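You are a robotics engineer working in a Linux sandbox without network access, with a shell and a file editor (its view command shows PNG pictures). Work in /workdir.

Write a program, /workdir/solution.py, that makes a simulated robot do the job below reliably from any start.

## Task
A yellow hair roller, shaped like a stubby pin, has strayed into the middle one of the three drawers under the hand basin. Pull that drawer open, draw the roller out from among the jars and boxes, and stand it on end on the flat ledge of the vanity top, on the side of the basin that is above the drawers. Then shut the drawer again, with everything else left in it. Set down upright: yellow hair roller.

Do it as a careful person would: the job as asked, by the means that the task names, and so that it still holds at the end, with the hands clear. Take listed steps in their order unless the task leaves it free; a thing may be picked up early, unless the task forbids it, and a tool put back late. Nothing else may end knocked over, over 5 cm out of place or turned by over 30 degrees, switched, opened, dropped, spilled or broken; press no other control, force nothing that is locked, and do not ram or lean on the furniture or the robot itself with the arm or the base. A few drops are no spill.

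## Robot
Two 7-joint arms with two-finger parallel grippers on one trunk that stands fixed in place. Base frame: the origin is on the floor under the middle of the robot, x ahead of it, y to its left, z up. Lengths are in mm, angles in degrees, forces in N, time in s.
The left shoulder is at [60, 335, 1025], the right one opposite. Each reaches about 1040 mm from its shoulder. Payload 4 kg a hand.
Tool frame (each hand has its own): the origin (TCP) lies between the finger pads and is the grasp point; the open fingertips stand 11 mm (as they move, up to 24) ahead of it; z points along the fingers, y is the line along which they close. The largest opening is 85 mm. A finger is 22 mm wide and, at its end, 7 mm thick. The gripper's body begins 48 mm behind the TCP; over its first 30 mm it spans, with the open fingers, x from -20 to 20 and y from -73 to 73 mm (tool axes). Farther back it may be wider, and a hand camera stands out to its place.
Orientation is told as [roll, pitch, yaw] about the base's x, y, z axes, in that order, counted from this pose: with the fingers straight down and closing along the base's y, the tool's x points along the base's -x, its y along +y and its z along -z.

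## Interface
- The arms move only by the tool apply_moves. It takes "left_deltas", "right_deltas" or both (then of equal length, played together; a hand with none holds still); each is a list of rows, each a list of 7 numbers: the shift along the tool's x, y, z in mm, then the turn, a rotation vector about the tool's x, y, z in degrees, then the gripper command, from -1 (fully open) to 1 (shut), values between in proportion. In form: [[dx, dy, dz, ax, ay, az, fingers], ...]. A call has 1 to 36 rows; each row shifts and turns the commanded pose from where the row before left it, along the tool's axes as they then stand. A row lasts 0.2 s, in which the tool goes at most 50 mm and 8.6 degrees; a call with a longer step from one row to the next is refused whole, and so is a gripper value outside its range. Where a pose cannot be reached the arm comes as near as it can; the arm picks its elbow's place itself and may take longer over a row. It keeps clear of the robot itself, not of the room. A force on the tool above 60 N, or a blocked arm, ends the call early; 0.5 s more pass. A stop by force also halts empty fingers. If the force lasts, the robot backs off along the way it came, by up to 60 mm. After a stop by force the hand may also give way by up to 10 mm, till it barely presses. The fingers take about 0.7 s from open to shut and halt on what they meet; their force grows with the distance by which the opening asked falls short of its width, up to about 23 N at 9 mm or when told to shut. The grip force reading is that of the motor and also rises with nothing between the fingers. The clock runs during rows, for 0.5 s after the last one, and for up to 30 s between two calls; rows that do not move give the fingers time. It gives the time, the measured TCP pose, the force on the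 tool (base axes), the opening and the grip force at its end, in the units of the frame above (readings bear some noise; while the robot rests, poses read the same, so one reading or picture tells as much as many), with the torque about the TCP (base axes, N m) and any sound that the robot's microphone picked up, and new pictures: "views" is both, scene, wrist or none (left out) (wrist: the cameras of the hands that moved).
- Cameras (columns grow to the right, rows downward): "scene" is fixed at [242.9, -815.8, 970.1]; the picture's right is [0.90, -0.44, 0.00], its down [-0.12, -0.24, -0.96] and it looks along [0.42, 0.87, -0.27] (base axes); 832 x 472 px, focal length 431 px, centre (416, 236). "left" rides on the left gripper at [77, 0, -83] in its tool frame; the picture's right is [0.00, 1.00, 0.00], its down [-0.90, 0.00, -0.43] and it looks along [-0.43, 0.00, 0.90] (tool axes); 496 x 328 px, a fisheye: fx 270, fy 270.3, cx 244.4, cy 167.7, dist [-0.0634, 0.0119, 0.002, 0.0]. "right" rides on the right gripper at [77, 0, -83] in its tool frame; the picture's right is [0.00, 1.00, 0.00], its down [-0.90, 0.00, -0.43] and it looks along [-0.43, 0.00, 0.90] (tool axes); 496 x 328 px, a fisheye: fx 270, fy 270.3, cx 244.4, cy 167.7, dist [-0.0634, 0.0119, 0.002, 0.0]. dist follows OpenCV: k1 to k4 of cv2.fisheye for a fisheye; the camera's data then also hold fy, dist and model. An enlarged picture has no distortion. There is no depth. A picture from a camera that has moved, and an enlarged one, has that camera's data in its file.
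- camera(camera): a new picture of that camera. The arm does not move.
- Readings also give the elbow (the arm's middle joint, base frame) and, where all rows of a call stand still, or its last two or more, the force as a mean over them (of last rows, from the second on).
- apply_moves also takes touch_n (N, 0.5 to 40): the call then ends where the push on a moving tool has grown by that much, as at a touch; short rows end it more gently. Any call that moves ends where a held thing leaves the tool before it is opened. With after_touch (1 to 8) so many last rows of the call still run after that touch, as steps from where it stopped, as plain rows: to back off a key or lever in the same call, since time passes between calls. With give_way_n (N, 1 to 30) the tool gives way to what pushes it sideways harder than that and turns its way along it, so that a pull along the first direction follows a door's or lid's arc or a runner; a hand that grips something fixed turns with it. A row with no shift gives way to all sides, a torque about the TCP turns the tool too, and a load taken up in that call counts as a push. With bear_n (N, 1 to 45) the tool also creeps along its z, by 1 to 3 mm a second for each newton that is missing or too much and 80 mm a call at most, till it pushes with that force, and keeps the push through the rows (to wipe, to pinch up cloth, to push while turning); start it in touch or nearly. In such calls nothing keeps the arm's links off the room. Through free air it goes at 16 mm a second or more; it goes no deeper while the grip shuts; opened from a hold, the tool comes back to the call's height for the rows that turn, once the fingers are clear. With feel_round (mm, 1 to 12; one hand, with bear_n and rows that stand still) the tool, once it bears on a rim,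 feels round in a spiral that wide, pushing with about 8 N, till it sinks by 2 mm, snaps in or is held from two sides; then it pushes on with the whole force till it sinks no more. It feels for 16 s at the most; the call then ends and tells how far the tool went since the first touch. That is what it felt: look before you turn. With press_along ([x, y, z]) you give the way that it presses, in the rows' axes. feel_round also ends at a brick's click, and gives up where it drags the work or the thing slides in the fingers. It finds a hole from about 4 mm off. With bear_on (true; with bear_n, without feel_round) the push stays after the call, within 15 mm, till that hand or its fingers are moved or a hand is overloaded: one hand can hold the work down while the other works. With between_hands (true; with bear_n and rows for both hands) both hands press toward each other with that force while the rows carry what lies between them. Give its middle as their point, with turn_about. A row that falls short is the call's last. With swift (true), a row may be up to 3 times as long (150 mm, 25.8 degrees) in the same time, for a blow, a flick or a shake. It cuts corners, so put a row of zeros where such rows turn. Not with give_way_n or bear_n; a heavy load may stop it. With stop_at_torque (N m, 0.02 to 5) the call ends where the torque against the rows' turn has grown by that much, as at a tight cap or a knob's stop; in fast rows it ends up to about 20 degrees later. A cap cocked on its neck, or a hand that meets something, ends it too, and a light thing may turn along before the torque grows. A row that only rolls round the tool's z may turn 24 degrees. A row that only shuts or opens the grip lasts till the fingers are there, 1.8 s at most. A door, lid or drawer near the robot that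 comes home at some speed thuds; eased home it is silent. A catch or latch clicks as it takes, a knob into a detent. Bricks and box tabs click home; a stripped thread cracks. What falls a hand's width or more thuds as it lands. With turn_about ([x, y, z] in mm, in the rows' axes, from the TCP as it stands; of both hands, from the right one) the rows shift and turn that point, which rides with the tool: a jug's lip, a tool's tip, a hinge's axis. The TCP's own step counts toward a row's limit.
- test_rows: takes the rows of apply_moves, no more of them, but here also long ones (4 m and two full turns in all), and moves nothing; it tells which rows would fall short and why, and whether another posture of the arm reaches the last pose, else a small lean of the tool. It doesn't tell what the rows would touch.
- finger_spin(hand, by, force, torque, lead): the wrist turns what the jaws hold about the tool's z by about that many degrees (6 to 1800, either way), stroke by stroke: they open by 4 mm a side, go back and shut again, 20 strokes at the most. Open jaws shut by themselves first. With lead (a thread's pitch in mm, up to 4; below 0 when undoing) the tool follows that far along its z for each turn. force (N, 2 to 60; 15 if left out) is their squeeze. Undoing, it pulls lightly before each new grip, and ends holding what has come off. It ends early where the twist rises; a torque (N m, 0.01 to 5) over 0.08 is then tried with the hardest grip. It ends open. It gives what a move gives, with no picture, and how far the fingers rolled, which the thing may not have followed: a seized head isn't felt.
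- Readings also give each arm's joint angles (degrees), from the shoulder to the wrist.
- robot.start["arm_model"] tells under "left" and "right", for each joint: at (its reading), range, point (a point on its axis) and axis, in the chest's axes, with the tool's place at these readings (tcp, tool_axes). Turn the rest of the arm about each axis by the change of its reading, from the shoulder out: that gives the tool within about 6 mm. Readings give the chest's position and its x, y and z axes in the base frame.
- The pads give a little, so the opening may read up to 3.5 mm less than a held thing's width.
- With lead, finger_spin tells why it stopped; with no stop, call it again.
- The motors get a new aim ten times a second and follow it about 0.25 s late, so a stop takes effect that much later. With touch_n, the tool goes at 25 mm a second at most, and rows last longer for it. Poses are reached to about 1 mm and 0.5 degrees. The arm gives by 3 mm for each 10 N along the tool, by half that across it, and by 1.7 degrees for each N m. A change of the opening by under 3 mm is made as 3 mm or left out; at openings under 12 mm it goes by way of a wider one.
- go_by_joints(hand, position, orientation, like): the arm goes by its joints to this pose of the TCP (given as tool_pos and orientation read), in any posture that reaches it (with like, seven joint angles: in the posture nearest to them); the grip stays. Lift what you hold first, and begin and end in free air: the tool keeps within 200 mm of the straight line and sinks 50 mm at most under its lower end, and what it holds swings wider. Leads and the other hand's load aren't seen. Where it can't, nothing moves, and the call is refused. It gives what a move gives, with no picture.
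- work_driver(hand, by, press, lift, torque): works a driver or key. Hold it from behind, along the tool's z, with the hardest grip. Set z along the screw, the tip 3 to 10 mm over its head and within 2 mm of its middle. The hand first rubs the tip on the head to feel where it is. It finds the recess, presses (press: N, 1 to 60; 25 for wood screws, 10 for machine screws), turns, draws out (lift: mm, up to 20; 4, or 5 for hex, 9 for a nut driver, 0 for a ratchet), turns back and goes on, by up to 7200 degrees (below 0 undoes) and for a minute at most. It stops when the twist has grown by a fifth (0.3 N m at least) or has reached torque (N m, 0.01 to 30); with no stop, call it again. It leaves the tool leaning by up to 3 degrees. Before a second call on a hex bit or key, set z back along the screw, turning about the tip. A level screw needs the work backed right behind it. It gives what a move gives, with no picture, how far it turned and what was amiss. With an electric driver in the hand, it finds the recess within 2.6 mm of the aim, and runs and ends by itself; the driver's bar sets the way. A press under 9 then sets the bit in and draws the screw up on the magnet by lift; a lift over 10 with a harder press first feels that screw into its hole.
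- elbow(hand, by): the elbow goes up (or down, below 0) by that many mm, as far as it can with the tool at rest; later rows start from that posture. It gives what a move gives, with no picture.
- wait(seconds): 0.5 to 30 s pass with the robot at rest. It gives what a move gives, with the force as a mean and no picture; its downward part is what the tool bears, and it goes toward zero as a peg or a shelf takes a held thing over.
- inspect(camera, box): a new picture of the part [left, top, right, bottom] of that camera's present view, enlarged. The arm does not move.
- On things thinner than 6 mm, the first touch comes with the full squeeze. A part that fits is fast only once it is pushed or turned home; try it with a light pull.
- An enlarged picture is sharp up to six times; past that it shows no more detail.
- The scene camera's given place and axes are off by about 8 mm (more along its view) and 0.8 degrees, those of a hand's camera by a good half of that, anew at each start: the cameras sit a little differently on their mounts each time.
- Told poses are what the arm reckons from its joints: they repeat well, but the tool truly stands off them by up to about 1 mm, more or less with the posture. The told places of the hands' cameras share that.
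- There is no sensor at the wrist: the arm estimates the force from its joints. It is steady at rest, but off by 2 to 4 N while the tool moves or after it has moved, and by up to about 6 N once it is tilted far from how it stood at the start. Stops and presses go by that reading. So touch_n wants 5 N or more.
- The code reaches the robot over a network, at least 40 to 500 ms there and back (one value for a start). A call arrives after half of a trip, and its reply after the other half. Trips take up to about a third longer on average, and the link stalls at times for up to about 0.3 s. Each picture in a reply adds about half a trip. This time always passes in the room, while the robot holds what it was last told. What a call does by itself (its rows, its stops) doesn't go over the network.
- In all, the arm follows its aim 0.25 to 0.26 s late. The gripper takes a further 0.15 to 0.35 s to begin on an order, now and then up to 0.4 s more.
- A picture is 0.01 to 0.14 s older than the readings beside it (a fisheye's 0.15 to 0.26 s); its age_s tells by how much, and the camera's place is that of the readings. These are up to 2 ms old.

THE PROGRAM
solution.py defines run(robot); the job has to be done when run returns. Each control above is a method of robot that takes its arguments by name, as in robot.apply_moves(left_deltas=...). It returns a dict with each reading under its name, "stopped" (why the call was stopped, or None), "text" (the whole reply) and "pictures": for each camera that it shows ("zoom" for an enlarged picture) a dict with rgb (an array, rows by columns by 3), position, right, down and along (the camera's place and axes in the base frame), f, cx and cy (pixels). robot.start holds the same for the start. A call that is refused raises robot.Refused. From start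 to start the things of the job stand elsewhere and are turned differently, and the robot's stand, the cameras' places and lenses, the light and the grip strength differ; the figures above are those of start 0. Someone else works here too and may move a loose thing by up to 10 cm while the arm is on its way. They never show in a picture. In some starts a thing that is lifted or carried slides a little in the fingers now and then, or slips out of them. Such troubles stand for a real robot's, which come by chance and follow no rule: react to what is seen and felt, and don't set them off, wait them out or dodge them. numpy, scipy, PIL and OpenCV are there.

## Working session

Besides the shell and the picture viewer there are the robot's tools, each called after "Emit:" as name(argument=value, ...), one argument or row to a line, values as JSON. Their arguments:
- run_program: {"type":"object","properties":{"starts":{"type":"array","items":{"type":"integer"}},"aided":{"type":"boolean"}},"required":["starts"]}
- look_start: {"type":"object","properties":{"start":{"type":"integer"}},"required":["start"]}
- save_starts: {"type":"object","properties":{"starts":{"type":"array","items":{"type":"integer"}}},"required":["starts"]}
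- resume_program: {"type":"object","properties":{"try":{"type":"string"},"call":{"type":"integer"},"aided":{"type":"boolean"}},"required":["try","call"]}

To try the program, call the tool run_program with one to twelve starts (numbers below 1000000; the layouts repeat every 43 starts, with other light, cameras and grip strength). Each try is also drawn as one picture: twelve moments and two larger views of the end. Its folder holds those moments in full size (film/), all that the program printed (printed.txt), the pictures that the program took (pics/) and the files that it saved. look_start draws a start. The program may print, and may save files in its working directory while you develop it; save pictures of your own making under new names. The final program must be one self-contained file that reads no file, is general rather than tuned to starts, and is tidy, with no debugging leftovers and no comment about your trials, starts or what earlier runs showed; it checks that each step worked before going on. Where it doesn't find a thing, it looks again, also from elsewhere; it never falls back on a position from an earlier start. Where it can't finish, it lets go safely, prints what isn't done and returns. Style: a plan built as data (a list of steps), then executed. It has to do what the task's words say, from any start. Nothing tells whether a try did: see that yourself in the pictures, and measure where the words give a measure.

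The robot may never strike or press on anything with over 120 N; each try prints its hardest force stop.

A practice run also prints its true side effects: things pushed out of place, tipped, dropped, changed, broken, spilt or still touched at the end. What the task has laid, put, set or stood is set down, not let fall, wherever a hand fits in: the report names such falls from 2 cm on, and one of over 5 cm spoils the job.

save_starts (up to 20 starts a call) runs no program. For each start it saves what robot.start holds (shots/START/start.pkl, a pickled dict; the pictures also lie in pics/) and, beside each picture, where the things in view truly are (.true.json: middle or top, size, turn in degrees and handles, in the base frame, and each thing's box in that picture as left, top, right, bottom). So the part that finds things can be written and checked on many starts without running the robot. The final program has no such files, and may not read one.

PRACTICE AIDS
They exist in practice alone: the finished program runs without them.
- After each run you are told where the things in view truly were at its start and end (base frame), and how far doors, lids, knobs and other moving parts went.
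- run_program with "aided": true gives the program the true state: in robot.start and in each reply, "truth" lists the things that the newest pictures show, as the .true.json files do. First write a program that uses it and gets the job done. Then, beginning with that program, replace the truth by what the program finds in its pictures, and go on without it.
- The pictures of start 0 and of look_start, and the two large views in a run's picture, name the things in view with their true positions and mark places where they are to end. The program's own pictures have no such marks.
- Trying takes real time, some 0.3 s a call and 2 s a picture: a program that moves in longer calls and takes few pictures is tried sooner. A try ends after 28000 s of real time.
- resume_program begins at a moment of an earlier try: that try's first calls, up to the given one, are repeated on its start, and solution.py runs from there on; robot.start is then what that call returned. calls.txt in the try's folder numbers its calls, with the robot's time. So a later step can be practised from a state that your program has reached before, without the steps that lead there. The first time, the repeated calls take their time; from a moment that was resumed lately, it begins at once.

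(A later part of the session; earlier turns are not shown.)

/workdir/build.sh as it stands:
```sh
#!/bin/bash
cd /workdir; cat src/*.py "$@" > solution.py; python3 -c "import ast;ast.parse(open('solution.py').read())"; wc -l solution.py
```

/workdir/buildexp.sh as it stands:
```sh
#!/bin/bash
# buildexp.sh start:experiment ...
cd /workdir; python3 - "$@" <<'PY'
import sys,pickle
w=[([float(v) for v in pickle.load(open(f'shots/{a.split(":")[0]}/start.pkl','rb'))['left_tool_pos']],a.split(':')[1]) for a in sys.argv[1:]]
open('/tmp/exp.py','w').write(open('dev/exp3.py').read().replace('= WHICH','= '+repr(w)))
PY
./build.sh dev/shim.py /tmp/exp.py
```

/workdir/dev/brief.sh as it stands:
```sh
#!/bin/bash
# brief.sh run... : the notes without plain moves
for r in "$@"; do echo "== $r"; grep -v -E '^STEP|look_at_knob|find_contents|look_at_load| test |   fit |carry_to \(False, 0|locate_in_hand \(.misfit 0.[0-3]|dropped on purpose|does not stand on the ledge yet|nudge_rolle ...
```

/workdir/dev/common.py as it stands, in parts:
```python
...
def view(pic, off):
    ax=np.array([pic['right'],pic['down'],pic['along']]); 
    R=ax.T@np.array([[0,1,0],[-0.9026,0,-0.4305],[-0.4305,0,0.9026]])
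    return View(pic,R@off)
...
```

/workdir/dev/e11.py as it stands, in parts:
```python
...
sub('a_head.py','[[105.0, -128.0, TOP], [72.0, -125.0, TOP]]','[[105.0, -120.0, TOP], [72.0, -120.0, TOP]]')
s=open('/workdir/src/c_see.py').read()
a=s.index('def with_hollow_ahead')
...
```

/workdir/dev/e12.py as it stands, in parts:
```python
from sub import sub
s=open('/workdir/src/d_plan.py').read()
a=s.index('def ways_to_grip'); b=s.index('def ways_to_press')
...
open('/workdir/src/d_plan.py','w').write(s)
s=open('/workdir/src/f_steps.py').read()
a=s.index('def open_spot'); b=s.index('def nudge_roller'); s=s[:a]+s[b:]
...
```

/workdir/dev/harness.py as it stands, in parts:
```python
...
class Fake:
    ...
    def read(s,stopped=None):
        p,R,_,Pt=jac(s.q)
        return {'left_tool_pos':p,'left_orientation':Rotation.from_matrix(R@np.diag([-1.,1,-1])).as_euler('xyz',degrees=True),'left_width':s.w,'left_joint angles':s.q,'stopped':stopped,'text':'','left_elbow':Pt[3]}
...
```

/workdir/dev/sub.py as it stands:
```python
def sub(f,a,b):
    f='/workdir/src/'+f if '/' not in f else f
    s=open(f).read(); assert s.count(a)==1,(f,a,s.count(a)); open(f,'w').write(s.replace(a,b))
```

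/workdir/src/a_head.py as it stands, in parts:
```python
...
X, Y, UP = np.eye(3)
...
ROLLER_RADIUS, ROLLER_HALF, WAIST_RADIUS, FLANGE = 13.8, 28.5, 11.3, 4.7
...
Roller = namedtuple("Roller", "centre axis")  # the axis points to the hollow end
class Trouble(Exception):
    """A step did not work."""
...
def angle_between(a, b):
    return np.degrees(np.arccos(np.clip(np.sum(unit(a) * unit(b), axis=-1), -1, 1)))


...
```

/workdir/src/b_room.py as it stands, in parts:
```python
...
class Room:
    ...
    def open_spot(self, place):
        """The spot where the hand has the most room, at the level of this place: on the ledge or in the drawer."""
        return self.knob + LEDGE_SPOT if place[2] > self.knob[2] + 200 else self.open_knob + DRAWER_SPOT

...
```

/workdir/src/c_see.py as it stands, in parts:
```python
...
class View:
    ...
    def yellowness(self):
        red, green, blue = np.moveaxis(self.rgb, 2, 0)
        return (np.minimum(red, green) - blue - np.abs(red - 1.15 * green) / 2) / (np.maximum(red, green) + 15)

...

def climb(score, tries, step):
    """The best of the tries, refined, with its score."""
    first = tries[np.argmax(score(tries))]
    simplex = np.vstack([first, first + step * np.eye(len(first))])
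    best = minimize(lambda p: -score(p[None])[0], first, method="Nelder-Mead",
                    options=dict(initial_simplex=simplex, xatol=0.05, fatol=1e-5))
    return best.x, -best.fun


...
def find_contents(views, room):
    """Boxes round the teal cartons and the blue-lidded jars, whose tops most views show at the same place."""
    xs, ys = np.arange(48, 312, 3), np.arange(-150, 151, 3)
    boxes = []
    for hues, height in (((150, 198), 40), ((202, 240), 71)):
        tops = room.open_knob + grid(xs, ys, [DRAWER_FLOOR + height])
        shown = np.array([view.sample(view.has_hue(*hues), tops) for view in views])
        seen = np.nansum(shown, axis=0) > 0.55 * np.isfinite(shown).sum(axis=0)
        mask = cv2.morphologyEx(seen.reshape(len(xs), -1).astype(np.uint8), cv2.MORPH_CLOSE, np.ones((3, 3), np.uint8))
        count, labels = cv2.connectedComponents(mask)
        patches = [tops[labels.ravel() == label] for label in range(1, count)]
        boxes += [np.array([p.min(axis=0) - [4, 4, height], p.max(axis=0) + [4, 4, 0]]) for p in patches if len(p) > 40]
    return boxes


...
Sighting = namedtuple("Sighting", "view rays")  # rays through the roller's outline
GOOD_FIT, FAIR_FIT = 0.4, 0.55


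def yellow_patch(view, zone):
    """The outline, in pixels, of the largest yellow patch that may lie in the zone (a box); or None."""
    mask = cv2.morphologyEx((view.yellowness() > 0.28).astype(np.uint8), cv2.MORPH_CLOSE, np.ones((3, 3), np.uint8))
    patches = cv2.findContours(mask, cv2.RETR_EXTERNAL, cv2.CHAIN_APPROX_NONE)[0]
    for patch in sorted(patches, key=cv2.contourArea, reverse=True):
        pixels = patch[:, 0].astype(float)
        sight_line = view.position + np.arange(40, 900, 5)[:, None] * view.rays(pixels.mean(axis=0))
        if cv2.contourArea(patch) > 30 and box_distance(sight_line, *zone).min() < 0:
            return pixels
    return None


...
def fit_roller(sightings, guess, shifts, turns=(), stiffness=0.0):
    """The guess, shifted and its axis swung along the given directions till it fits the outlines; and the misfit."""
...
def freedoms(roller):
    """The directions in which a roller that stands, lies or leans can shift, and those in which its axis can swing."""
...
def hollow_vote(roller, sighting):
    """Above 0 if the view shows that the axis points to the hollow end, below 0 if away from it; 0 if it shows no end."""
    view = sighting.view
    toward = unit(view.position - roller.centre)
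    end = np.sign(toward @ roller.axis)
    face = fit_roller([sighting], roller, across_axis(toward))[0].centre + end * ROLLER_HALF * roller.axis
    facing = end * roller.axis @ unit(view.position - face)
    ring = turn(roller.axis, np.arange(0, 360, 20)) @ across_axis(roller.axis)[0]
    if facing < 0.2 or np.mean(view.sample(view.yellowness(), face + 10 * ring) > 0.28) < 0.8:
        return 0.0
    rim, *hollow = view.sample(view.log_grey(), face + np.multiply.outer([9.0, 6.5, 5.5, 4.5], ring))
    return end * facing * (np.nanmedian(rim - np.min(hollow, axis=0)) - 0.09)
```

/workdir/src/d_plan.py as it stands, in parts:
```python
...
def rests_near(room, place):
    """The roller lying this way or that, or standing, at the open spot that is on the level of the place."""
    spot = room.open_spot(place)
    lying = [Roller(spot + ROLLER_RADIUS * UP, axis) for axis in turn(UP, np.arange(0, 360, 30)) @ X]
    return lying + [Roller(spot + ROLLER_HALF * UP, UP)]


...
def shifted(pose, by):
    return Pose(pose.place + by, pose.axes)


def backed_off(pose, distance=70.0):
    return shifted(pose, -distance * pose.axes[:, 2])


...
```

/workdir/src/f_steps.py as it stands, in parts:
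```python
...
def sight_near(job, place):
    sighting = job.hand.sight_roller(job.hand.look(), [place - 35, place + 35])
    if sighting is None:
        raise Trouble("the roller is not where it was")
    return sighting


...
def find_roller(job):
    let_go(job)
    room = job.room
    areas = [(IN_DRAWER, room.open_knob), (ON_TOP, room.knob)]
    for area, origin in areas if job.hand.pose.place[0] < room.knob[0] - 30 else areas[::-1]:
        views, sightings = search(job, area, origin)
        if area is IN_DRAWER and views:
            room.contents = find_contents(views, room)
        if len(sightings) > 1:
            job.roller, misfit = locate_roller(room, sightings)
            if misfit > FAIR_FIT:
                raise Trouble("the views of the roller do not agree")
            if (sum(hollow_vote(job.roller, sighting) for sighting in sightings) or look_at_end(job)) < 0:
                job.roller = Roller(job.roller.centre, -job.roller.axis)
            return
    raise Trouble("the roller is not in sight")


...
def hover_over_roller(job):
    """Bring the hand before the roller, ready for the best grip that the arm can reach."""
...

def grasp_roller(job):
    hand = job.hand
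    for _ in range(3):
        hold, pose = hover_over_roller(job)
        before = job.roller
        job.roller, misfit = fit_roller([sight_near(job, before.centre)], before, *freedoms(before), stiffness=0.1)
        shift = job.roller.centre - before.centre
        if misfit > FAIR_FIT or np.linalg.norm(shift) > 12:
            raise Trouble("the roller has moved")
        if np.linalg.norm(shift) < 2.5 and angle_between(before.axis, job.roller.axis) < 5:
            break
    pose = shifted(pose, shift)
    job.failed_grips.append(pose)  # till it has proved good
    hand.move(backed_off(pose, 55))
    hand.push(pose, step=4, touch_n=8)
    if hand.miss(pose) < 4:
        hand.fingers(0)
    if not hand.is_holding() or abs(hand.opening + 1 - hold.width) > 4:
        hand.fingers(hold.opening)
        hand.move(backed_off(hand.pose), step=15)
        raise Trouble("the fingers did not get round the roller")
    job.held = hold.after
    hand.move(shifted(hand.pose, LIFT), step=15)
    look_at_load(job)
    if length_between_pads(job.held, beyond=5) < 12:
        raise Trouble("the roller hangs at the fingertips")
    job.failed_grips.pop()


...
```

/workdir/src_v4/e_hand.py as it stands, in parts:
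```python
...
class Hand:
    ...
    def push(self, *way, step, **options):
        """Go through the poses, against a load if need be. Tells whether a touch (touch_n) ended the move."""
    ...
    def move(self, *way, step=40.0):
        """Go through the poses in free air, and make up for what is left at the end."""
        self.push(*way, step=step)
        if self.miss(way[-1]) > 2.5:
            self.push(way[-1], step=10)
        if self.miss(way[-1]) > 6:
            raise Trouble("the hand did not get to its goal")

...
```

View /workdir/dev/out.png

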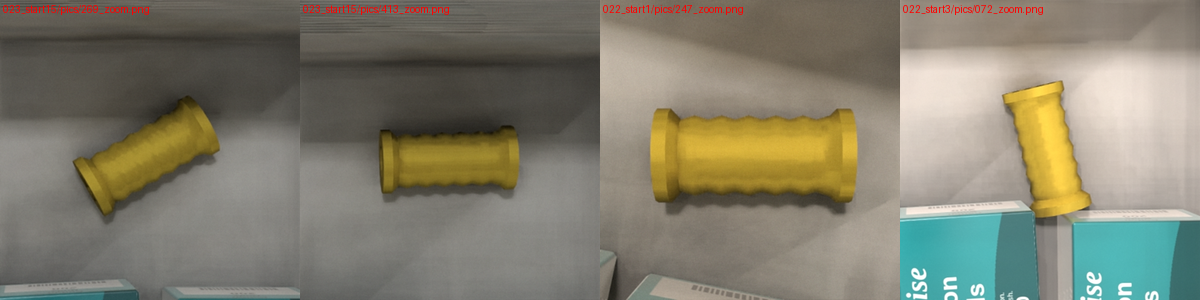

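```bash
cd /workdir/dev; cat > e13.py <<'EOF'
from sub import sub
sub('c_see.py','''    mask = cv2.morphologyEx((view.yellowness() > 0.28).astype(np.uint8), cv2.MORPH_CLOSE, np.ones((3, 3), np.uint8))
    patches = cv2.findContours(mask, cv2.RETR_EXTERNAL, cv2.CHAIN_APPROX_NONE)[0]
''','''    yellowness = view.yellowness()
    usual = np.median(np.r_[yellowness[yellowness > YELLOW], 0])
    mask = without_gaps(yellowness > max(YELLOW, 0.7 * usual))  # the roller's mirror image in the top is paler
    patches = cv2.findContours(mask, cv2.RETR_EXTERNAL, cv2.CHAIN_APPROX_NONE)[0]
''')
sub('c_see.py','GOOD_FIT, FAIR_FIT = 0.4, 0.55\n','GOOD_FIT, FAIR_FIT, YELLOW = 0.4, 0.55, 0.28\n')
sub('c_see.py','face + 10 * ring) > 0.28)','face + 10 * ring) > YELLOW)')
sub('c_see.py','''        mask = cv2.morphologyEx(seen.reshape(len(xs), -1).astype(np.uint8), cv2.MORPH_CLOSE, np.ones((3, 3), np.uint8))
        count, labels = cv2.connectedComponents(mask)
''','''        count, labels = cv2.connectedComponents(without_gaps(seen.reshape(len(xs), -1)))
''')
sub('c_see.py','def climb(','''def without_gaps(mask):
    return cv2.morphologyEx(mask.astype(np.uint8), cv2.MORPH_CLOSE, np.ones((3, 3), np.uint8))


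def climb(''')
s=open('/workdir/src/f_steps.py').read()
a=s.index('def grasp_roller'); b=s.index('    hand.move(backed_off(pose, 55))')
s=s[:a]+'''def aim_at_roller(job):
    """Hover before the roller and look again from there, till the grip fits what is seen."""
    for looks_left in (2, 1, 0):
        hold, pose = hover_over_roller(job)
        job.failed_grips.append(pose)  # till it has proved good
        before = job.roller
        job.roller, misfit = fit_roller([sight_near(job, before.centre)], before, *freedoms(before), stiffness=0.1)
        shift = job.roller.centre - before.centre
        if misfit > FAIR_FIT or np.linalg.norm(shift) > 12:
            raise Trouble("the roller does not look as it did")
        if not looks_left or (np.linalg.norm(shift) < 2.5 and angle_between(before.axis, job.roller.axis) < 5):
            return hold, shifted(pose, shift)
        job.failed_grips.pop()


def grasp_roller(job):
    hand = job.hand
    hold, pose = aim_at_roller(job)
'''+s[b:]
open('/workdir/src/f_steps.py','w').write(s)
sub('f_steps.py','''    raise Trouble("the roller is not in sight")
''','''    job.hand.push(backed_off(job.hand.pose, 30), step=5, touch_n=8)
    raise Trouble("the roller is not in sight")
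''')
EOF
python3 e13.py; export OMP_NUM_THREADS=1 OPENBLAS_NUM_THREADS=1; f(){ cut -c1-170 | sed 's/ | clear/|/; s/>UP OK/>OK/; s/  */ /g'; }; timeout 280 python3 -W ignore harness2.py ledge "range(21)" 2>&1 | f; sed -i 's/return self.knob + LEDGE_SPOT if/return self.knob + FRONT_LEDGE_SPOT if/' ../src/b_room.py; echo; timeout 280 python3 -W ignore harness2.py ledge "range(21)" 2>&1 | f
```

```text
ledge 0 (698, 107) [ 37 -74] [-65 -75 0] v g68>OK| 161 cpu 6
ledge 1 (648, 57) [ 182 -139] [-99 -7 0] v g45>OK| 207 cpu 3
ledge 2 (748, 57) [ 49 -101] [-7 99 0] v g59>OK| 223 cpu 3
ledge 3 (698, 57) [ 125 -167] [85 51 0] v g90e>st g90e>st g37>OK| 158 cpu 34
ledge 4 (648, 7) [ 47 -101] [ 93 -35 0] v g105>OK| 114 cpu 3
ledge 5 (698, 7) [ 79 -172] [ 33 -94 0] v g135>st g119>st g135 [there is no way to car] g150 [there is no way to car] g135 [there is no way to car] g119 [there is no 
ledge 6 (648, 107) [ 93 -51] [-97 -23 0] v g75>OK| 204 cpu 5
ledge 7 (698, 107) [ 69 -140] [-70 -70 0] v g59>OK| 175 cpu 4
ledge 8 (648, 57) [157 -66] [-46 88 0] v g59>OK| 181 cpu 4
ledge 9 (748, 57) [155 -86] [ 68 -72 0] v g150>st g135>st g135>st g150 [there is no way to car] g135 [there is no way to car] g135 [there is no way to car] g135 [there
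ledge 10 (698, 57) [ 58 -113] [ 96 -27 0] v g119>st g119>st g119>st g119 [there is no way to car] [the arm fell short] g135 [there is no way to car] g119 [there is no
ledge 11 (648, 7) [ 39 -160] [69 72 0] v g89>OK| 25 cpu 4
ledge 12 (698, 7) [ 62 -134] [ 0 99 0] v g51>OK| 202 cpu 3
ledge 13 (648, 107) [ 75 -169] [ 66 -75 0] v g105>OK| 182 cpu 4
ledge 14 (698, 107) [168 -96] [ 48 -87 0] v g150>st g119>st g119>st g119 [there is no way to car] g90e>st g59>OK| 132 cpu 55
ledge 15 (648, 57) [ 41 -105] [-35 -93 0] v g89>OK| 157 cpu 6
ledge 16 (748, 57) [ 88 -99] [-91 -40 0] v g37>OK| 195 cpu 4
ledge 17 (698, 57) [ 92 -152] [ 56 -82 0] v g119>st g119>st g119>st g119 [there is no way to car] [the arm fell short] g135 [there is no way to car] g119 [there is no
ledge 18 (648, 7) [ 47 -53] [-80 59 0] v g75>OK| 202 cpu 4
ledge 19 (698, 7) [ 44 -139] [-87 47 0] v g68>OK| 149 cpu 4
ledge 20 (648, 107) [ 116 -126] [-18 98 0] v g59>OK| 225 cpu 5

ledge 0 (698, 107) [ 37 -74] [-65 -75 0] v g68>OK| 161 cpu 6
ledge 1 (648, 57) [ 182 -139] [-99 -7 0] v g45>OK| 207 cpu 4
ledge 2 (748, 57) [ 49 -101] [-7 99 0] v g59>OK| 223 cpu 4
ledge 3 (698, 57) [ 125 -167] [85 51 0] v g90e>st g59>OK| 158 cpu 37
ledge 4 (648, 7) [ 47 -101] [ 93 -35 0] v g105>OK| 114 cpu 3
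ledge 5 (698, 7) [ 79 -172] [ 33 -94 0] v g135>st g119>st g119 [there is no way to car] g135 [there is no way to car] g119 [there is no way to car] g150>st g119 [ther
ledge 6 (648, 107) [ 93 -51] [-97 -23 0] v g75>OK| 204 cpu 5
ledge 7 (698, 107) [ 69 -140] [-70 -70 0] v g59>OK| 175 cpu 4
ledge 8 (648, 57) [157 -66] [-46 88 0] v g59>OK| 181 cpu 4
ledge 9 (748, 57) [155 -86] [ 68 -72 0] v g150>st g119>st g135>st g135 [there is no way to car] g150 [there is no way to car] g119 [there is no way to car] g135 [there
ledge 10 (698, 57) [ 58 -113] [ 96 -27 0] v g119>st g119>st g119 [there is no way to car] g119>st g119 [there is no way to car] g119 [there is no way to car] g119 [th
ledge 11 (648, 7) [ 39 -160] [69 72 0] v g89>OK| 25 cpu 4
ledge 12 (698, 7) [ 62 -134] [ 0 99 0] v g51>OK| 202 cpu 3
ledge 13 (648, 107) [ 75 -169] [ 66 -75 0] v g105>OK| 182 cpu 3
ledge 14 (698, 107) [168 -96] [ 48 -87 0] v g150>st g105>OK| 59 cpu 18
ledge 15 (648, 57) [ 41 -105] [-35 -93 0] v g89>OK| 157 cpu 5
ledge 16 (748, 57) [ 88 -99] [-91 -40 0] v g37>OK| 195 cpu 3
ledge 17 (698, 57) [ 92 -152] [ 56 -82 0] v g119>st g119>st g119 [there is no way to car] g119>st g119 [there is no way to car] g119 [there is no way to car] g119 [th
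ledge 18 (648, 7) [ 47 -53] [-80 59 0] v g75>OK| 202 cpu 4
ledge 19 (698, 7) [ 44 -139] [-87 47 0] v g68>OK| 149 cpu 4
ledge 20 (648, 107) [ 116 -126] [-18 98 0] v g59>OK| 225 cpu 5
```

```bash
cd /workdir/dev; python3 - <<'EOF'
from sub import sub
sub('d_plan.py','''    """The roller lying this way or that, or standing, at the open spot that is on the level of the place."""''','''    """The roller lying this way or that, or on either end, at the open spot that is on the level of the place."""''')
sub('d_plan.py','return lying + [Roller(spot + ROLLER_HALF * UP, UP)]','return lying + [Roller(spot + ROLLER_HALF * UP, axis) for axis in (UP, -UP)]')
EOF
export OMP_NUM_THREADS=1 OPENBLAS_NUM_THREADS=1; f(){ cut -c1-170 | sed 's/ | clear/|/; s/>UP OK/>OK/; s/  */ /g'; }; timeout 570 python3 -W ignore harness2.py ledge "[3,5,9,10,14,17]+list(range(21,50))" 2>&1 | f
```

```text
ledge 3 (698, 57) [ 125 -167] [85 51 0] v g90e>st g59>OK| 158 cpu 35
ledge 5 (698, 7) [ 79 -172] [ 33 -94 0] v g135>st g89>OK| 26 cpu 28
ledge 9 (748, 57) [155 -86] [ 68 -72 0] v g150>st g89>OK| 31 cpu 26
ledge 10 (698, 57) [ 58 -113] [ 96 -27 0] v g119>st g89>OK| 31 cpu 31
ledge 14 (698, 107) [168 -96] [ 48 -87 0] v g150>st g89>OK| 71 cpu 36
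ledge 17 (698, 57) [ 92 -152] [ 56 -82 0] v g119>st g119>st g89>OK| 20 cpu 47
ledge 21 (698, 107) [ 48 -98] [ 19 -98 0] v g89>OK| 216 cpu 3
ledge 22 (648, 57) [ 136 -120] [-66 74 0] v g59>OK| 242 cpu 5
ledge 23 (748, 57) [ 52 -95] [-34 -93 0] v g90e>st g37>OK| 187 cpu 18
ledge 24 (698, 57) [ 113 -106] [-48 87 0] v g59>st g68>OK| 149 cpu 21
ledge 25 (648, 7) [ 92 -179] [53 84 0] v g90e>st g89>OK| 62 cpu 37
ledge 26 (698, 7) [145 -74] [-99 5 0] v g51>OK| 202 cpu 3
ledge 27 (648, 107) [ 85 -58] [-32 -94 0] v g89>OK| 162 cpu 5
ledge 28 (698, 107) [ 39 -173] [ 59 -80 0] v g105>OK| 209 cpu 4
ledge 29 (648, 57) [ 76 -163] [95 30 0] v g90e>st g68>OK| 149 cpu 42
ledge 30 (748, 57) [126 -78] [ 8 99 0] v g90e>st g37>OK| 225 cpu 20
ledge 31 (698, 57) [108 -91] [ 82 -57 0] v g119>st g89>OK| 31 cpu 31
ledge 32 (648, 7) [ 85 -90] [53 84 0] v g89>OK| 30 cpu 3
ledge 33 (698, 7) [ 74 -103] [-93 34 0] v g59>OK| 224 cpu 4
ledge 34 (648, 107) [ 135 -117] [99 2 0] v g119>st g89>OK| 64 cpu 43
ledge 35 (698, 107) [ 181 -167] [-52 85 0] v g29>OK| 132 cpu 2
ledge 36 (648, 57) [ 97 -91] [42 90 0] v g89>OK| 22 cpu 4
ledge 37 (748, 57) [ 143 -138] [-28 -95 0] v g90e>st g37>OK| 197 cpu 17
ledge 38 (698, 57) [ 41 -71] [-99 8 0] v g75>OK| 195 cpu 5
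ledge 39 (648, 7) [ 82 -104] [-99 -1 0] v g68>OK| 149 cpu 4
ledge 40 (698, 7) [ 44 -90] [-12 -99 0] v g90e>st g59>OK| 131 cpu 25
ledge 41 (648, 107) [163 -69] [ 95 -28 0] v g119>st g89>OK| 118 cpu 37
ledge 42 (698, 107) [ 143 -167] [ 14 -98 0] v g90e>st g68>OK| 149 cpu 37
ledge 43 (648, 57) [ 165 -103] [-57 -81 0] v g90e>st g68>OK| 149 cpu 40
ledge 44 (748, 57) [ 185 -158] [71 69 0] v g90e>st g37>OK| 133 cpu 17
ledge 45 (698, 57) [ 160 -113] [-89 -44 0] v g45>OK| 211 cpu 3
ledge 46 (648, 7) [131 -58] [ 82 -55 0] v g119>st g89>OK| 44 cpu 36
ledge 47 (698, 7) [ 51 -54] [ -5 -99 0] v g89>OK| 211 cpu 4
ledge 48 (648, 107) [142 -95] [-76 64 0] v g59>OK| 206 cpu 4
ledge 49 (698, 107) [131 -94] [-65 75 0] v g59>st g68>OK| 149 cpu 26
```

```bash
cd /workdir; grep -c "has moved\|not where it was" runs/0*/printed.txt | grep -v ":0"; ./buildexp.sh 16:tipright 20:tipahead 15:tipahead 17:tipleft 6:tipahead
```

```text
runs/021_start22/printed.txt:2
runs/022_start2/printed.txt:1
runs/030_start16/printed.txt:40
1290 solution.py
```

Emit:
run_program(
  starts=[16,20,15,17,6],
  aided=true,
)

```text
start 16: the program ran to its end; ended at 263 s after 149 calls; force stops 0; side effects: none; picture: runs/031_start16/film.png
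truly, at the start (base frame, mm): vanity second drawer middle [863.0, 7.0, 344.0], slid to 0.0 (shut 0.0, open 288.0); vanity top top [931.0, -123.0, 780.0], turned -90.0 degrees
truly, at the end (base frame, mm): vanity second drawer middle [863.0, 7.0, 344.0], slid to 0.0 (shut 0.0, open 288.0); yellow hair roller middle [802.0, -113.0, 808.0], turned 159.0 degrees; vanity top top [931.0, -123.0, 780.0], turned -90.0 degrees; vanity top drawer middle [852.0, 7.0, 541.0], slid to 0.0 (shut 0.0, open 288.0); vanity door middle [732.0, 359.0, 372.0], turned to 0.0 degrees (shut 0.0, open 92.0)
truly, parts that move: vanity second drawer slides from 0 (shut) to 288 (open) mm: 0 at the start, 0 to 288 on the way, 0 at the end; vanity top drawer slides from 0 (shut) to 288 (open) mm: 0 at the start, 0 to 0 on the way, 0 at the end; vanity door turns from 0 (shut) to 92 (open) degrees: 0 at the start, 0 to 0 on the way, 0 at the end; vanity lowest drawer slides from 0 (shut) to 288 (open) mm: 0 at the start, 0 to 0 on the way, 0 at the end; basin mixer lever turns from 0 (shut) to 26 (open) degrees: -0 at the start, -0 to -0 on the way, -0 at the end; brown hair clip jaw turns from 0 (shut) to 40 (open) degrees: -0 at the start, -0 to -0 on the way, -0 at the end
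Could not experiment: experiment over.
Could not check that it stands: the roller does not stand on the ledge yet.
The roller stands on the ledge and the drawer is shut.

start 20: the program ran to its end; ended at 256 s after 171 calls; force stops 0; side effects: none; picture: runs/031_start20/film.png
truly, at the start (base frame, mm): vanity second drawer middle [863.0, 57.0, 344.0], slid to 0.0 (shut 0.0, open 288.0); vanity top top [931.0, -73.0, 780.0], turned -90.0 degrees
truly, at the end (base frame, mm): vanity second drawer middle [863.0, 57.0, 344.0], slid to 0.0 (shut 0.0, open 288.0); yellow hair roller middle [801.0, -62.0, 808.0], turned 68.0 degrees; vanity top top [931.0, -73.0, 780.0], turned -90.0 degrees; vanity top drawer middle [852.0, 57.0, 541.0], slid to 0.0 (shut 0.0, open 288.0); rose soap middle [914.0, 157.0, 510.0], turned -89.0 degrees; vanity door middle [732.0, 409.0, 372.0], turned to 0.0 degrees (shut 0.0, open 92.0)
truly, parts that move: vanity second drawer slides from 0 (shut) to 288 (open) mm: 0 at the start, 0 to 288 on the way, 0 at the end; vanity top drawer slides from 0 (shut) to 288 (open) mm: 0 at the start, 0 to 0 on the way, 0 at the end; vanity door turns from 0 (shut) to 92 (open) degrees: 0 at the start, 0 to 0 on the way, 0 at the end; vanity lowest drawer slides from 0 (shut) to 288 (open) mm: 0 at the start, 0 to 0 on the way, 0 at the end; basin mixer lever turns from 0 (shut) to 26 (open) degrees: -0 at the start, -0 to -0 on the way, -0 at the end
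Could not experiment: experiment over.
Could not check that it stands: the roller does not stand on the ledge yet.
The roller stands on the ledge and the drawer is shut.

start 15: the program ran to its end; ended at 322 s after 179 calls; force stops 0; side effects: none; picture: runs/031_start15/film.png
truly, at the start (base frame, mm): vanity second drawer middle [913.0, 57.0, 344.0], slid to 0.0 (shut 0.0, open 288.0); vanity top top [981.0, -73.0, 780.0], turned -90.0 degrees
truly, at the end (base frame, mm): vanity second drawer middle [913.0, 57.0, 344.0], slid to 0.0 (shut 0.0, open 288.0); yellow hair roller middle [850.0, -62.0, 808.0], turned -143.0 degrees; vanity top top [981.0, -73.0, 780.0], turned -90.0 degrees; vanity top drawer middle [902.0, 57.0, 541.0], slid to 0.0 (shut 0.0, open 288.0); vanity door middle [782.0, 409.0, 372.0], turned to 0.0 degrees (shut 0.0, open 92.0)
truly, parts that move: vanity second drawer slides from 0 (shut) to 288 (open) mm: 0 at the start, 0 to 288 on the way, 0 at the end; vanity top drawer slides from 0 (shut) to 288 (open) mm: 0 at the start, 0 to 0 on the way, 0 at the end; vanity door turns from 0 (shut) to 92 (open) degrees: 0 at the start, 0 to 0 on the way, 0 at the end; vanity lowest drawer slides from 0 (shut) to 288 (open) mm: 0 at the start, 0 to 0 on the way, 0 at the end; basin mixer lever turns from 0 (shut) to 26 (open) degrees: -0 at the start, -0 to -0 on the way, -0 at the end; brown hair clip jaw turns from 0 (shut) to 40 (open) degrees: -0 at the start, -0 to -0 on the way, -0 at the end
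Could not experiment: experiment over.
Could not grasp the roller: stopped in row 3 (left hand): the held thing left the tool; the commanded pose is now the measured one.
Could not check that it stands: the roller does not stand on the ledge yet.
The roller stands on the ledge and the drawer is shut.

start 17: the program ran to its end; ended at 306 s after 200 calls; force stops 0; side effects: none; picture: runs/031_start17/film.png
truly, at the start (base frame, mm): vanity second drawer middle [813.0, 7.0, 344.0], slid to 0.0 (shut 0.0, open 288.0); vanity top top [881.0, -123.0, 780.0], turned -90.0 degrees
truly, at the end (base frame, mm): vanity second drawer middle [813.0, 7.0, 344.0], slid to 0.0 (shut 0.0, open 288.0); yellow hair roller middle [752.0, -112.0, 808.0], turned 38.0 degrees; vanity top top [881.0, -123.0, 780.0], turned -90.0 degrees; vanity top drawer middle [802.0, 7.0, 541.0], slid to 0.0 (shut 0.0, open 288.0); vanity door middle [682.0, 359.0, 372.0], turned to 0.0 degrees (shut 0.0, open 92.0)
truly, parts that move: vanity second drawer slides from 0 (shut) to 288 (open) mm: 0 at the start, 0 to 288 on the way, 0 at the end; vanity top drawer slides from 0 (shut) to 288 (open) mm: 0 at the start, 0 to 0 on the way, 0 at the end; vanity door turns from 0 (shut) to 92 (open) degrees: 0 at the start, 0 to 0 on the way, 0 at the end; vanity lowest drawer slides from 0 (shut) to 288 (open) mm: 0 at the start, 0 to 0 on the way, 0 at the end; basin mixer lever turns from 0 (shut) to 26 (open) degrees: -0 at the start, -0 to -0 on the way, -0 at the end
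Could not experiment: stopped in row 10 (left hand): the held thing left the tool; the commanded pose is now the measured one.
Could not grasp the roller: there was no room for the fingers round the roller.
Could not grasp the roller: there was no room for the fingers round the roller.
Could not check that it stands: the roller does not stand on the ledge yet.
The roller stands on the ledge and the drawer is shut.

start 6: the program ran to its end; ended at 239 s after 139 calls; force stops 0; side effects: none; picture: runs/031_start6/film.png
truly, at the start (base frame, mm): vanity second drawer middle [863.0, 107.0, 344.0], slid to 0.0 (shut 0.0, open 288.0); vanity top top [931.0, -23.0, 780.0], turned -90.0 degrees
truly, at the end (base frame, mm): vanity second drawer middle [863.0, 107.0, 344.0], slid to 0.0 (shut 0.0, open 288.0); yellow hair roller middle [808.0, -14.0, 808.0], turned -64.0 degrees; vanity top top [931.0, -23.0, 780.0], turned -90.0 degrees; vanity top drawer middle [852.0, 107.0, 541.0], slid to 0.0 (shut 0.0, open 288.0); rose soap middle [914.0, 207.0, 510.0], turned -89.0 degrees; vanity door middle [732.0, 459.0, 372.0], turned to 0.0 degrees (shut 0.0, open 92.0)
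truly, parts that move: vanity second drawer slides from 0 (shut) to 288 (open) mm: 0 at the start, 0 to 288 on the way, 0 at the end; vanity top drawer slides from 0 (shut) to 288 (open) mm: 0 at the start, 0 to 0 on the way, 0 at the end; vanity door turns from 0 (shut) to 92 (open) degrees: 0 at the start, 0 to 0 on the way, 0 at the end; vanity lowest drawer slides from 0 (shut) to 288 (open) mm: 0 at the start, 0 to 0 on the way, 0 at the end; basin mixer lever turns from 0 (shut) to 26 (open) degrees: -0 at the start, -0 to -0 on the way, -0 at the end
Could not experiment: the roller has turned in the fingers.
Could not carry it to the ledge: stopped in row 16 (left hand): the held thing left the tool; the commanded pose is now the measured one.
The roller stands on the ledge and the drawer is shut.
```

```bash
cd /workdir; W=150 dev/brief.sh 031_start20 031_start15 031_start17 031_start6; grep -B4 -A1 "has moved" runs/021_start22/notes.txt | grep -E "fit|locate" | cut -c1-170; grep -B1 "has moved" runs/022_start2/notes.txt | cut -c1-170;  grep -B12 "has turned" runs/031_start6/notes.txt | cut -c1-200 | tail -6
```

```text
== 031_start20
 loc a[ 0 0 100], rel, [116, -108, -52], 0.25, 3 t0
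EXPERIMENT tipahead
 hold c[-1. 0. 16] a[ 50 0 -87], open 48 cost 2, clear, ([9])) 
 to c[776. -62 811. ] a[31 53 79] [-27., -12., 0.], head 195)) 
FAILED experiment : experiment over
 loc a[57 82 0], rel, [392, -113, 423], 0.38, 2 t90
 look_at_end 0.40 
 hold c[ 0. 0. 19.] a[ 0 -100 0], open 77 cost 7, clear, ([7])) 
 to c[768. -62 793] a[ 0 100 0] [ 0., -60., 0.], head 180)) 
 loc a[ 0 100 0], rel, [356, -119, 423], 0.33, 2 t90
 hold c[-1 -0 20. ] a[ 85 19 -49], open 56 cost 14, clear, ([3])) 
 hold c[-1 -0 20. ] a[ 85 19 -49], open 56 cost 14, clear, ([3])) 
 to c[801. -62 808] a[ 0 0 100] [-42., -42., 0.], head 135)) 
 loc a[ 0 0 100], rel, [394, -118, 438], 0.24, 2 t0
== 031_start15
 loc a[ 0 0 100], rel, [117, -119, -52], 0.29, 3 t0
EXPERIMENT tipahead
 hold c[-6. 0. 20.] a[ 60 0 -80], open 48 cost 4, clear, ([5])) 
 to c[825 -63 811. ] a[31 53 79] [-34., -21., 0.], head 184)) 
FAILED experiment : experiment over
 loc a[76 65 0], rel, [410, -131, 423], 0.42, 2 t90
 look_at_end 0.05 
 hold c[ 0. 0. 19.] a[ 0 -100 0], open 77 cost 7, clear, ([5])) 
FAILED grasp the roller : stopped in row 3 the held thing left the tool
 loc a[77 63 0], rel, [377, -99, 423], 0.40, 2 t90
 look_at_end 0.02 
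 hold c[ 0. 0. 19.] a[ 0 -100 0], open 77 cost 7, clear, ([6])) 
 hold c[ 0. 0. 19.] a[ 0 -100 0], open 77 cost 7, clear, ([6])) 
 to c[817 -63 793] a[-87 -50 0] [-32., -19., 0.], head 300)) 
 loc a[87 50 0], rel, [357, -114, 423], 0.36, 2 t90
 look_at_end -0.34 
 hold c[-1 0 20] a[ 59 -19 -78], open 60 cost 14, clear, ([1])) 
 hold c[-1 0 20] a[ 59 -19 -78], open 60 cost 14, clear, ([1])) 
 to c[850 -63 808] a[ 0 0 100] [-18., -31., 0.], head 150)) 
 loc a[ 0 0 100], rel, [392, -119, 438], 0.27, 2 t0
== 031_start17
 loc a[ 0 0 100], rel, [107, -94, -52], 0.28, 3 t0
EXPERIMENT tipleft
 hold c[-1. 0. 16] a[ 50 0 -87], open 48 cost 2, clear, ([14])) 
FAILED experiment : stopped in row 10 the held thing left the tool
 loc a[96 28 0], rel, [92, -129, -67], 0.46, 3 t90
 look_at_end -0.03 
FAILED grasp the roller : NUDGE
 loc a[95 32 0], rel, [122, -121, -67], 0.42, 3 t90
 look_at_end -0.01 
FAILED grasp the roller : NUDGE
 loc a[97 26 0], rel, [139, -113, -67], 0.43, 3 t90
 look_at_end -0.02 
 hold c[ 0. 0. 12.] a[ 0 -100 0], open 77 cost 4, clear, ([8.])) 
 to c[499. -91 303] a[-87 50 0] [-7., 4., 0.], head 240)) 
 loc a[-87 50 0], rel, [143, -93, -67], 0.38, 3 t90
 hold c[-5 0. 17] a[-97 0 -26], open 48 cost 8, clear, ([2])) 
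 locate_in_hand (0.40, c[502. -83 336] a[-87 49 -2] t90
 to c[ 752. -113 808] a[ 0 0 100] [ 20., -74., 0.], head 16)) 
 loc a[ 0 0 100], rel, [394, -117, 438], 0.26, 2 t0
== 031_start6
 loc a[ 0 0 100], rel, [131, -136, -52], 0.25, 3 t0
EXPERIMENT tipahead
 hold c[-1 0. 20] a[ 71 0 -71], open 48 cost 6, clear, ([4])) 
 to c[782 -14. 811. ] a[53 31 79] [-27., -12., 0.], head 175)) 
FAILED experiment : the roller has turned in the fingers
 loc a[84 54 0], rel, [398, -139, 423], 0.40, 2 t90
 look_at_end 0.04 
 hold c[ 0. 0. 19.] a[ 0 -100 0], open 77 cost 7, clear, ([6])) 
FAILED carry it to the ledge : stopped in row 16 the held thing left the tool
 loc a[-17 98 0], rel, [316, -133, 423], 0.28, 2 t90
 hold c[-9 0. 22] a[ 93 0 -37], open 48 cost 8, clear, ([7])) 
 to c[807 -14. 808] a[ 0 0 100] [-49., -50., 0.], head 135)) 
 loc a[ 0 0 100], rel, [395, -119, 438], 0.22, 2 t0
   carry_to (False, 0, False) cpu 0.0
    46 apply 28 t 65.5 [778.3, -4.1, 865.5] [26.4, 14.0, 178.7] F [0.5, -1.8, 2.5] w 25.6 J [ 14  64  -7  40 -19  57  -4] 
   carry_to (True, 9, ('c[782.9 -14.  811. ] a[53 31 79]', 'lean', array([-27., -12.,   0.]), 'head 175')) cpu 0.2
   locate_in_hand ('misfit 0.32', 'c[782.6 -18.7 836.7] a[38 36 85]', 'TRUE', ([780.0, -17.0, 838.0], 'tilt', 37, 'yaw', 139.0)) cpu 0.0
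   look_at_load ('c[782.6 -18.7 836.7] a[38 36 85]', 'held', 'c[-2.5  0.  32.5] a[ 56   0 -83]', 'TRUE', ([780.0, -17.0, 838.0], 'tilt', 37, 'yaw', 139.0)) cpu 0.0
FAILED experiment : the roller has turned in the fingers
```

```bash
cd /workdir; ls; wc -l src/*; cat build.sh
```

```text
build.sh
builddrop.sh
buildexp.sh
buildlay.sh
buildres.sh
dev
pics
runs
shots
solution.py
src
src_v2
src_v3
src_v4
start0
   69 src/a_head.py
  120 src/b_room.py
  263 src/c_see.py
  239 src/d_plan.py
  107 src/e_hand.py
  396 src/f_steps.py
 1194 total
#!/bin/bash
cd /workdir; cat src/*.py "$@" > solution.py; python3 -c "import ast;ast.parse(open('solution.py').read())"; wc -l solution.py
```

```bash
cd /workdir; cat src/a_head* src/b_room* 
```

```text
"""Take the yellow hair roller out of the vanity's middle drawer and stand it on the ledge.

The left hand does the work, guided by its own camera; the right hand keeps out of its way.
Lengths are in mm, angles in degrees, places in the robot's base frame.
"""
import functools
import itertools
from collections import namedtuple

import cv2
import numpy as np
from scipy.ndimage import map_coordinates
from scipy.optimize import least_squares, minimize
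from scipy.spatial.transform import Rotation

X, Y, UP = np.eye(3)

# The left arm: its shoulder, the way from TCP to wrist, and how far the wrist gets from the shoulder.
SHOULDER, HAND_LENGTH, ARM_LENGTH = np.array([60.0, 335.0, 1025.0]), 309.5, 732.0
FOREARM_RADIUS, FOREARM_MARGIN = 46.0, 18.0
OPEN, CAMERA = 85.0, np.array([77.0, 0.0, -83.0])

# The roller: a spool with a hollow in its upper end.
ROLLER_RADIUS, ROLLER_HALF, WAIST_RADIUS, FLANGE = 13.8, 28.5, 11.3, 4.7

# The vanity's knobs, and its measures from the middle drawer's knob.
KNOB_RADIUS, KNOB_HEIGHT, KNOB_SPACING = 16.0, 371.0, 209.0
TRAVEL, DRAWER_FLOOR, TOP = 288.0, -81.0, 409.0
LEDGE = np.array([[55.0, -175.0, TOP - 4], [400.0, -82.0, TOP + 4]])
LEDGE_SPOT, FRONT_LEDGE_SPOT = np.array([[105.0, -120.0, TOP], [72.0, -120.0, TOP]])
DRAWER_SPOT = np.array([140.0, -98.0, DRAWER_FLOOR])

Pose = namedtuple("Pose", "place axes")
Roller = namedtuple("Roller", "centre axis")  # the axis points to the hollow end


class Trouble(Exception):
    """A step did not work."""


def unit(v):
    v = np.asarray(v, float)
    return v / np.maximum(np.linalg.norm(v, axis=-1, keepdims=True), 1e-9)


def turn(axis, degrees):
    return Rotation.from_rotvec(np.multiply.outer(np.radians(degrees), unit(axis))).as_matrix()


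def tool_axes(roll, pitch, yaw):
    """The tool's axes, as columns, for an orientation as the robot tells it."""
    return Rotation.from_euler("xyz", [roll, pitch, yaw], degrees=True).as_matrix() @ np.diag([-1.0, 1.0, -1.0])


def angle_between(a, b):
    return np.degrees(np.arccos(np.clip(np.sum(unit(a) * unit(b), axis=-1), -1, 1)))


def across_axis(axis):
    """Two directions at right angles to the axis; the first one is level."""
    x, y, z = axis
    level = unit([-y, x, 0] if abs(z) < 0.999 else [0, z, -y])
    return np.array([level, level @ [[0, z, -y], [-z, 0, x], [y, -x, 0]]])


def grid(*values):
    return np.array(list(itertools.product(*values)), float)


# ---------------------------------------------------------------- the hand and the room

def linkage(opening):
    """The y and z of a finger's tip and of its joints, from the pad back to the palm."""
    angle = np.arccos((opening / 2 - 5.7) / 57.5) - np.radians(49.9)
    sin, cos = np.sin(angle), np.cos(angle)
    follower = np.array([opening / 2 + 7.5, 37 * sin + 44 * cos - 77.5])
    driver = [30.6 + 31.5 * cos + 4.1 * sin, 31.5 * sin - 4.1 * cos - 83.5]
    return np.array([follower + [-7.5, 44.5], follower, follower + [18, -6.5], driver, [30.6, -83.5]])


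def balls(points, radius):
    return np.c_[points, np.full(len(points), radius)]


def block(low, high, spacing, radius=0.0):
    """Balls that fill a box."""
    spans = [(a + radius, b - radius) for a, b in zip(low, high)]
    return balls(grid(*(np.linspace(a, b, int(np.ceil((b - a) / spacing)) + 1) for a, b in spans)), radius)


@functools.lru_cache
def hand_shape(opening, closed=None):
    """The hand as balls in tool axes, with the room that the fingertips need as they shut."""
    joints = linkage(opening)
    side, tip = joints[0, 0], linkage(closed or opening)[0, 1]
    links = np.vstack([np.linspace(a, b, 4) for a, b in zip(joints[1:], joints[2:])])
    finger = np.vstack([block([-11, side, tip - 40], [11, side + 7, tip], 7.5, 3.5),
                        balls(grid([-11, 11], [side, side + 7], [tip]), 0.0),
                        *(balls(np.c_[np.full(len(links), x), links], 9.0) for x in (-7, 7))])
    return np.vstack([finger, finger * [1, -1, 1, 1],
                      block([-20, -36, -90], [20, 36, -48], 30, 10.0),
                      balls(np.linspace(-105 * UP, -255 * UP, 7), 40.0),
                      balls(np.linspace(-275 * UP, -335 * UP, 3), 52.0),
                      block([-56, -15, -120], [-32, 15, -83], 25, 4.0),
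                      block([40, -15, -125], [100, 15, -86], 25, 4.0),
                      block([35, -52, -175], [78, 52, -137], 32, 6.0)])


class Arm:
    """The arm's chain of joints, for foreseeing where the forearm will be."""

    def __init__(self, model, chest):
        self.angles = np.array(model["at"])
        self.points = np.vstack([model["point"], model["tcp"]]) + chest
        self.axes = np.vstack([unit(model["axis"]), model["tool_axes"]])

    def posed(self, angles):
        """The places of the joints and of the TCP; the axes of the joints and of the tool."""
        points, axes = self.points.copy(), self.axes.copy()
        for i, angle in enumerate(angles - self.angles):
            spin = turn(axes[i], angle).T
            points[i:], axes[i:] = points[i] + (points[i:] - points[i]) @ spin, axes[i:] @ spin
        return points, axes

    def forearm_along(self, angles, poses):
        """Points from elbow to wrist at each of the poses, if the joints turn as little as they can."""
        forearms = []
        for pose in poses:
            points, axes = self.posed(angles)
            effects = np.c_[np.cross(axes[:7], points[7] - points[:7]) / 1000, axes[:7]]
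            error = np.r_[(pose.place - points[7]) / 1000, Rotation.from_matrix(pose.axes @ axes[7:]).as_rotvec()]
            angles = angles + np.degrees(effects @ np.linalg.solve(effects.T @ effects + 1e-4 * np.eye(6), error))
            forearms.append(np.linspace(points[3], points[5], 9))
        return np.array(forearms)


def box_distance(points, low, high):
    x, y, z = (np.maximum(low[i] - points[..., i], points[..., i] - high[i]) for i in range(3))
    outside = np.sqrt(np.maximum(x, 0) ** 2 + np.maximum(y, 0) ** 2 + np.maximum(z, 0) ** 2)
    return outside + np.minimum(np.maximum(np.maximum(x, y), z), 0)


class Room:
    """The vanity with its middle drawer pulled out, as boxes."""

    CABINET = [[10, -207, -371], [455, 560, TOP]]
    BASIN, BASIN_RADII = np.array([210.0, 160.0, TOP]), np.array([152.0, 207.0, 132.0])
    FITTINGS = [[[-10, -16, 193], [23, 16, 225]],  # the top drawer's knob
                [[305, 135, TOP], [455, 205, 525]],  # the tap
                [[430, -207, TOP], [500, 560, 1400]]]  # the back wall
    DRAWER = [[[-10, -16, -16], [23, 16, 16]], [[23, -172, -110], [48, 172, 101]],
              [[23, -168, -110], [400, -152, 61]], [[23, 152, -110], [400, 168, 61]]]
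    ROBOT_STAND = np.array([[-200, -500, 640], [185, 500, 757]])

    def __init__(self, knob):
        self.knob, self.open_knob = knob, knob - TRAVEL * X
        self.floor = knob[2] + DRAWER_FLOOR
        self.boxes = [*(knob + np.array(self.FITTINGS)), *(self.open_knob + np.array(self.DRAWER)), self.ROBOT_STAND]
        self.contents = []

    def distance(self, points):
        """How far the points are from anything solid but the drawer's floor."""
        local = points - self.knob
        basin = (1 - np.linalg.norm((local - self.BASIN) / self.BASIN_RADII, axis=-1)) * self.BASIN_RADII.min()
        nearest = np.maximum(box_distance(local, *self.CABINET), basin)
        for low, high in self.boxes + self.contents:
            nearest = np.minimum(nearest, box_distance(points, low, high))
        return nearest

    def clearance(self, places, axes, shape):
        """The room round the shape at each of the tool's poses. The floor's height is well known, so less will do there."""
        points = places[:, None] + shape[:, :3] @ np.swapaxes(axes, 1, 2)
        clear = 4 * (points[..., 2] - shape[:, 3] - self.floor).min(axis=1)
        above = clear > -20
        if above.any():
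            clear[above] = np.minimum(clear[above], (self.distance(points[above]) - shape[:, 3]).min(axis=1))
        return clear

    def open_spot(self, place):
        """The spot where the hand has the most room, at the level of this place: on the ledge or in the drawer."""
        return self.knob + FRONT_LEDGE_SPOT if place[2] > self.knob[2] + 200 else self.open_knob + DRAWER_SPOT

    def support_under(self, point):
        """The height of the flat face under the point."""
        boxes = self.boxes + self.contents + [self.knob + np.array(self.CABINET)]
        return max((high[2] for low, high in boxes if high[2] < point[2]
                    and np.all(low[:2] < point[:2]) and np.all(point[:2] < high[:2])), default=self.floor)
```

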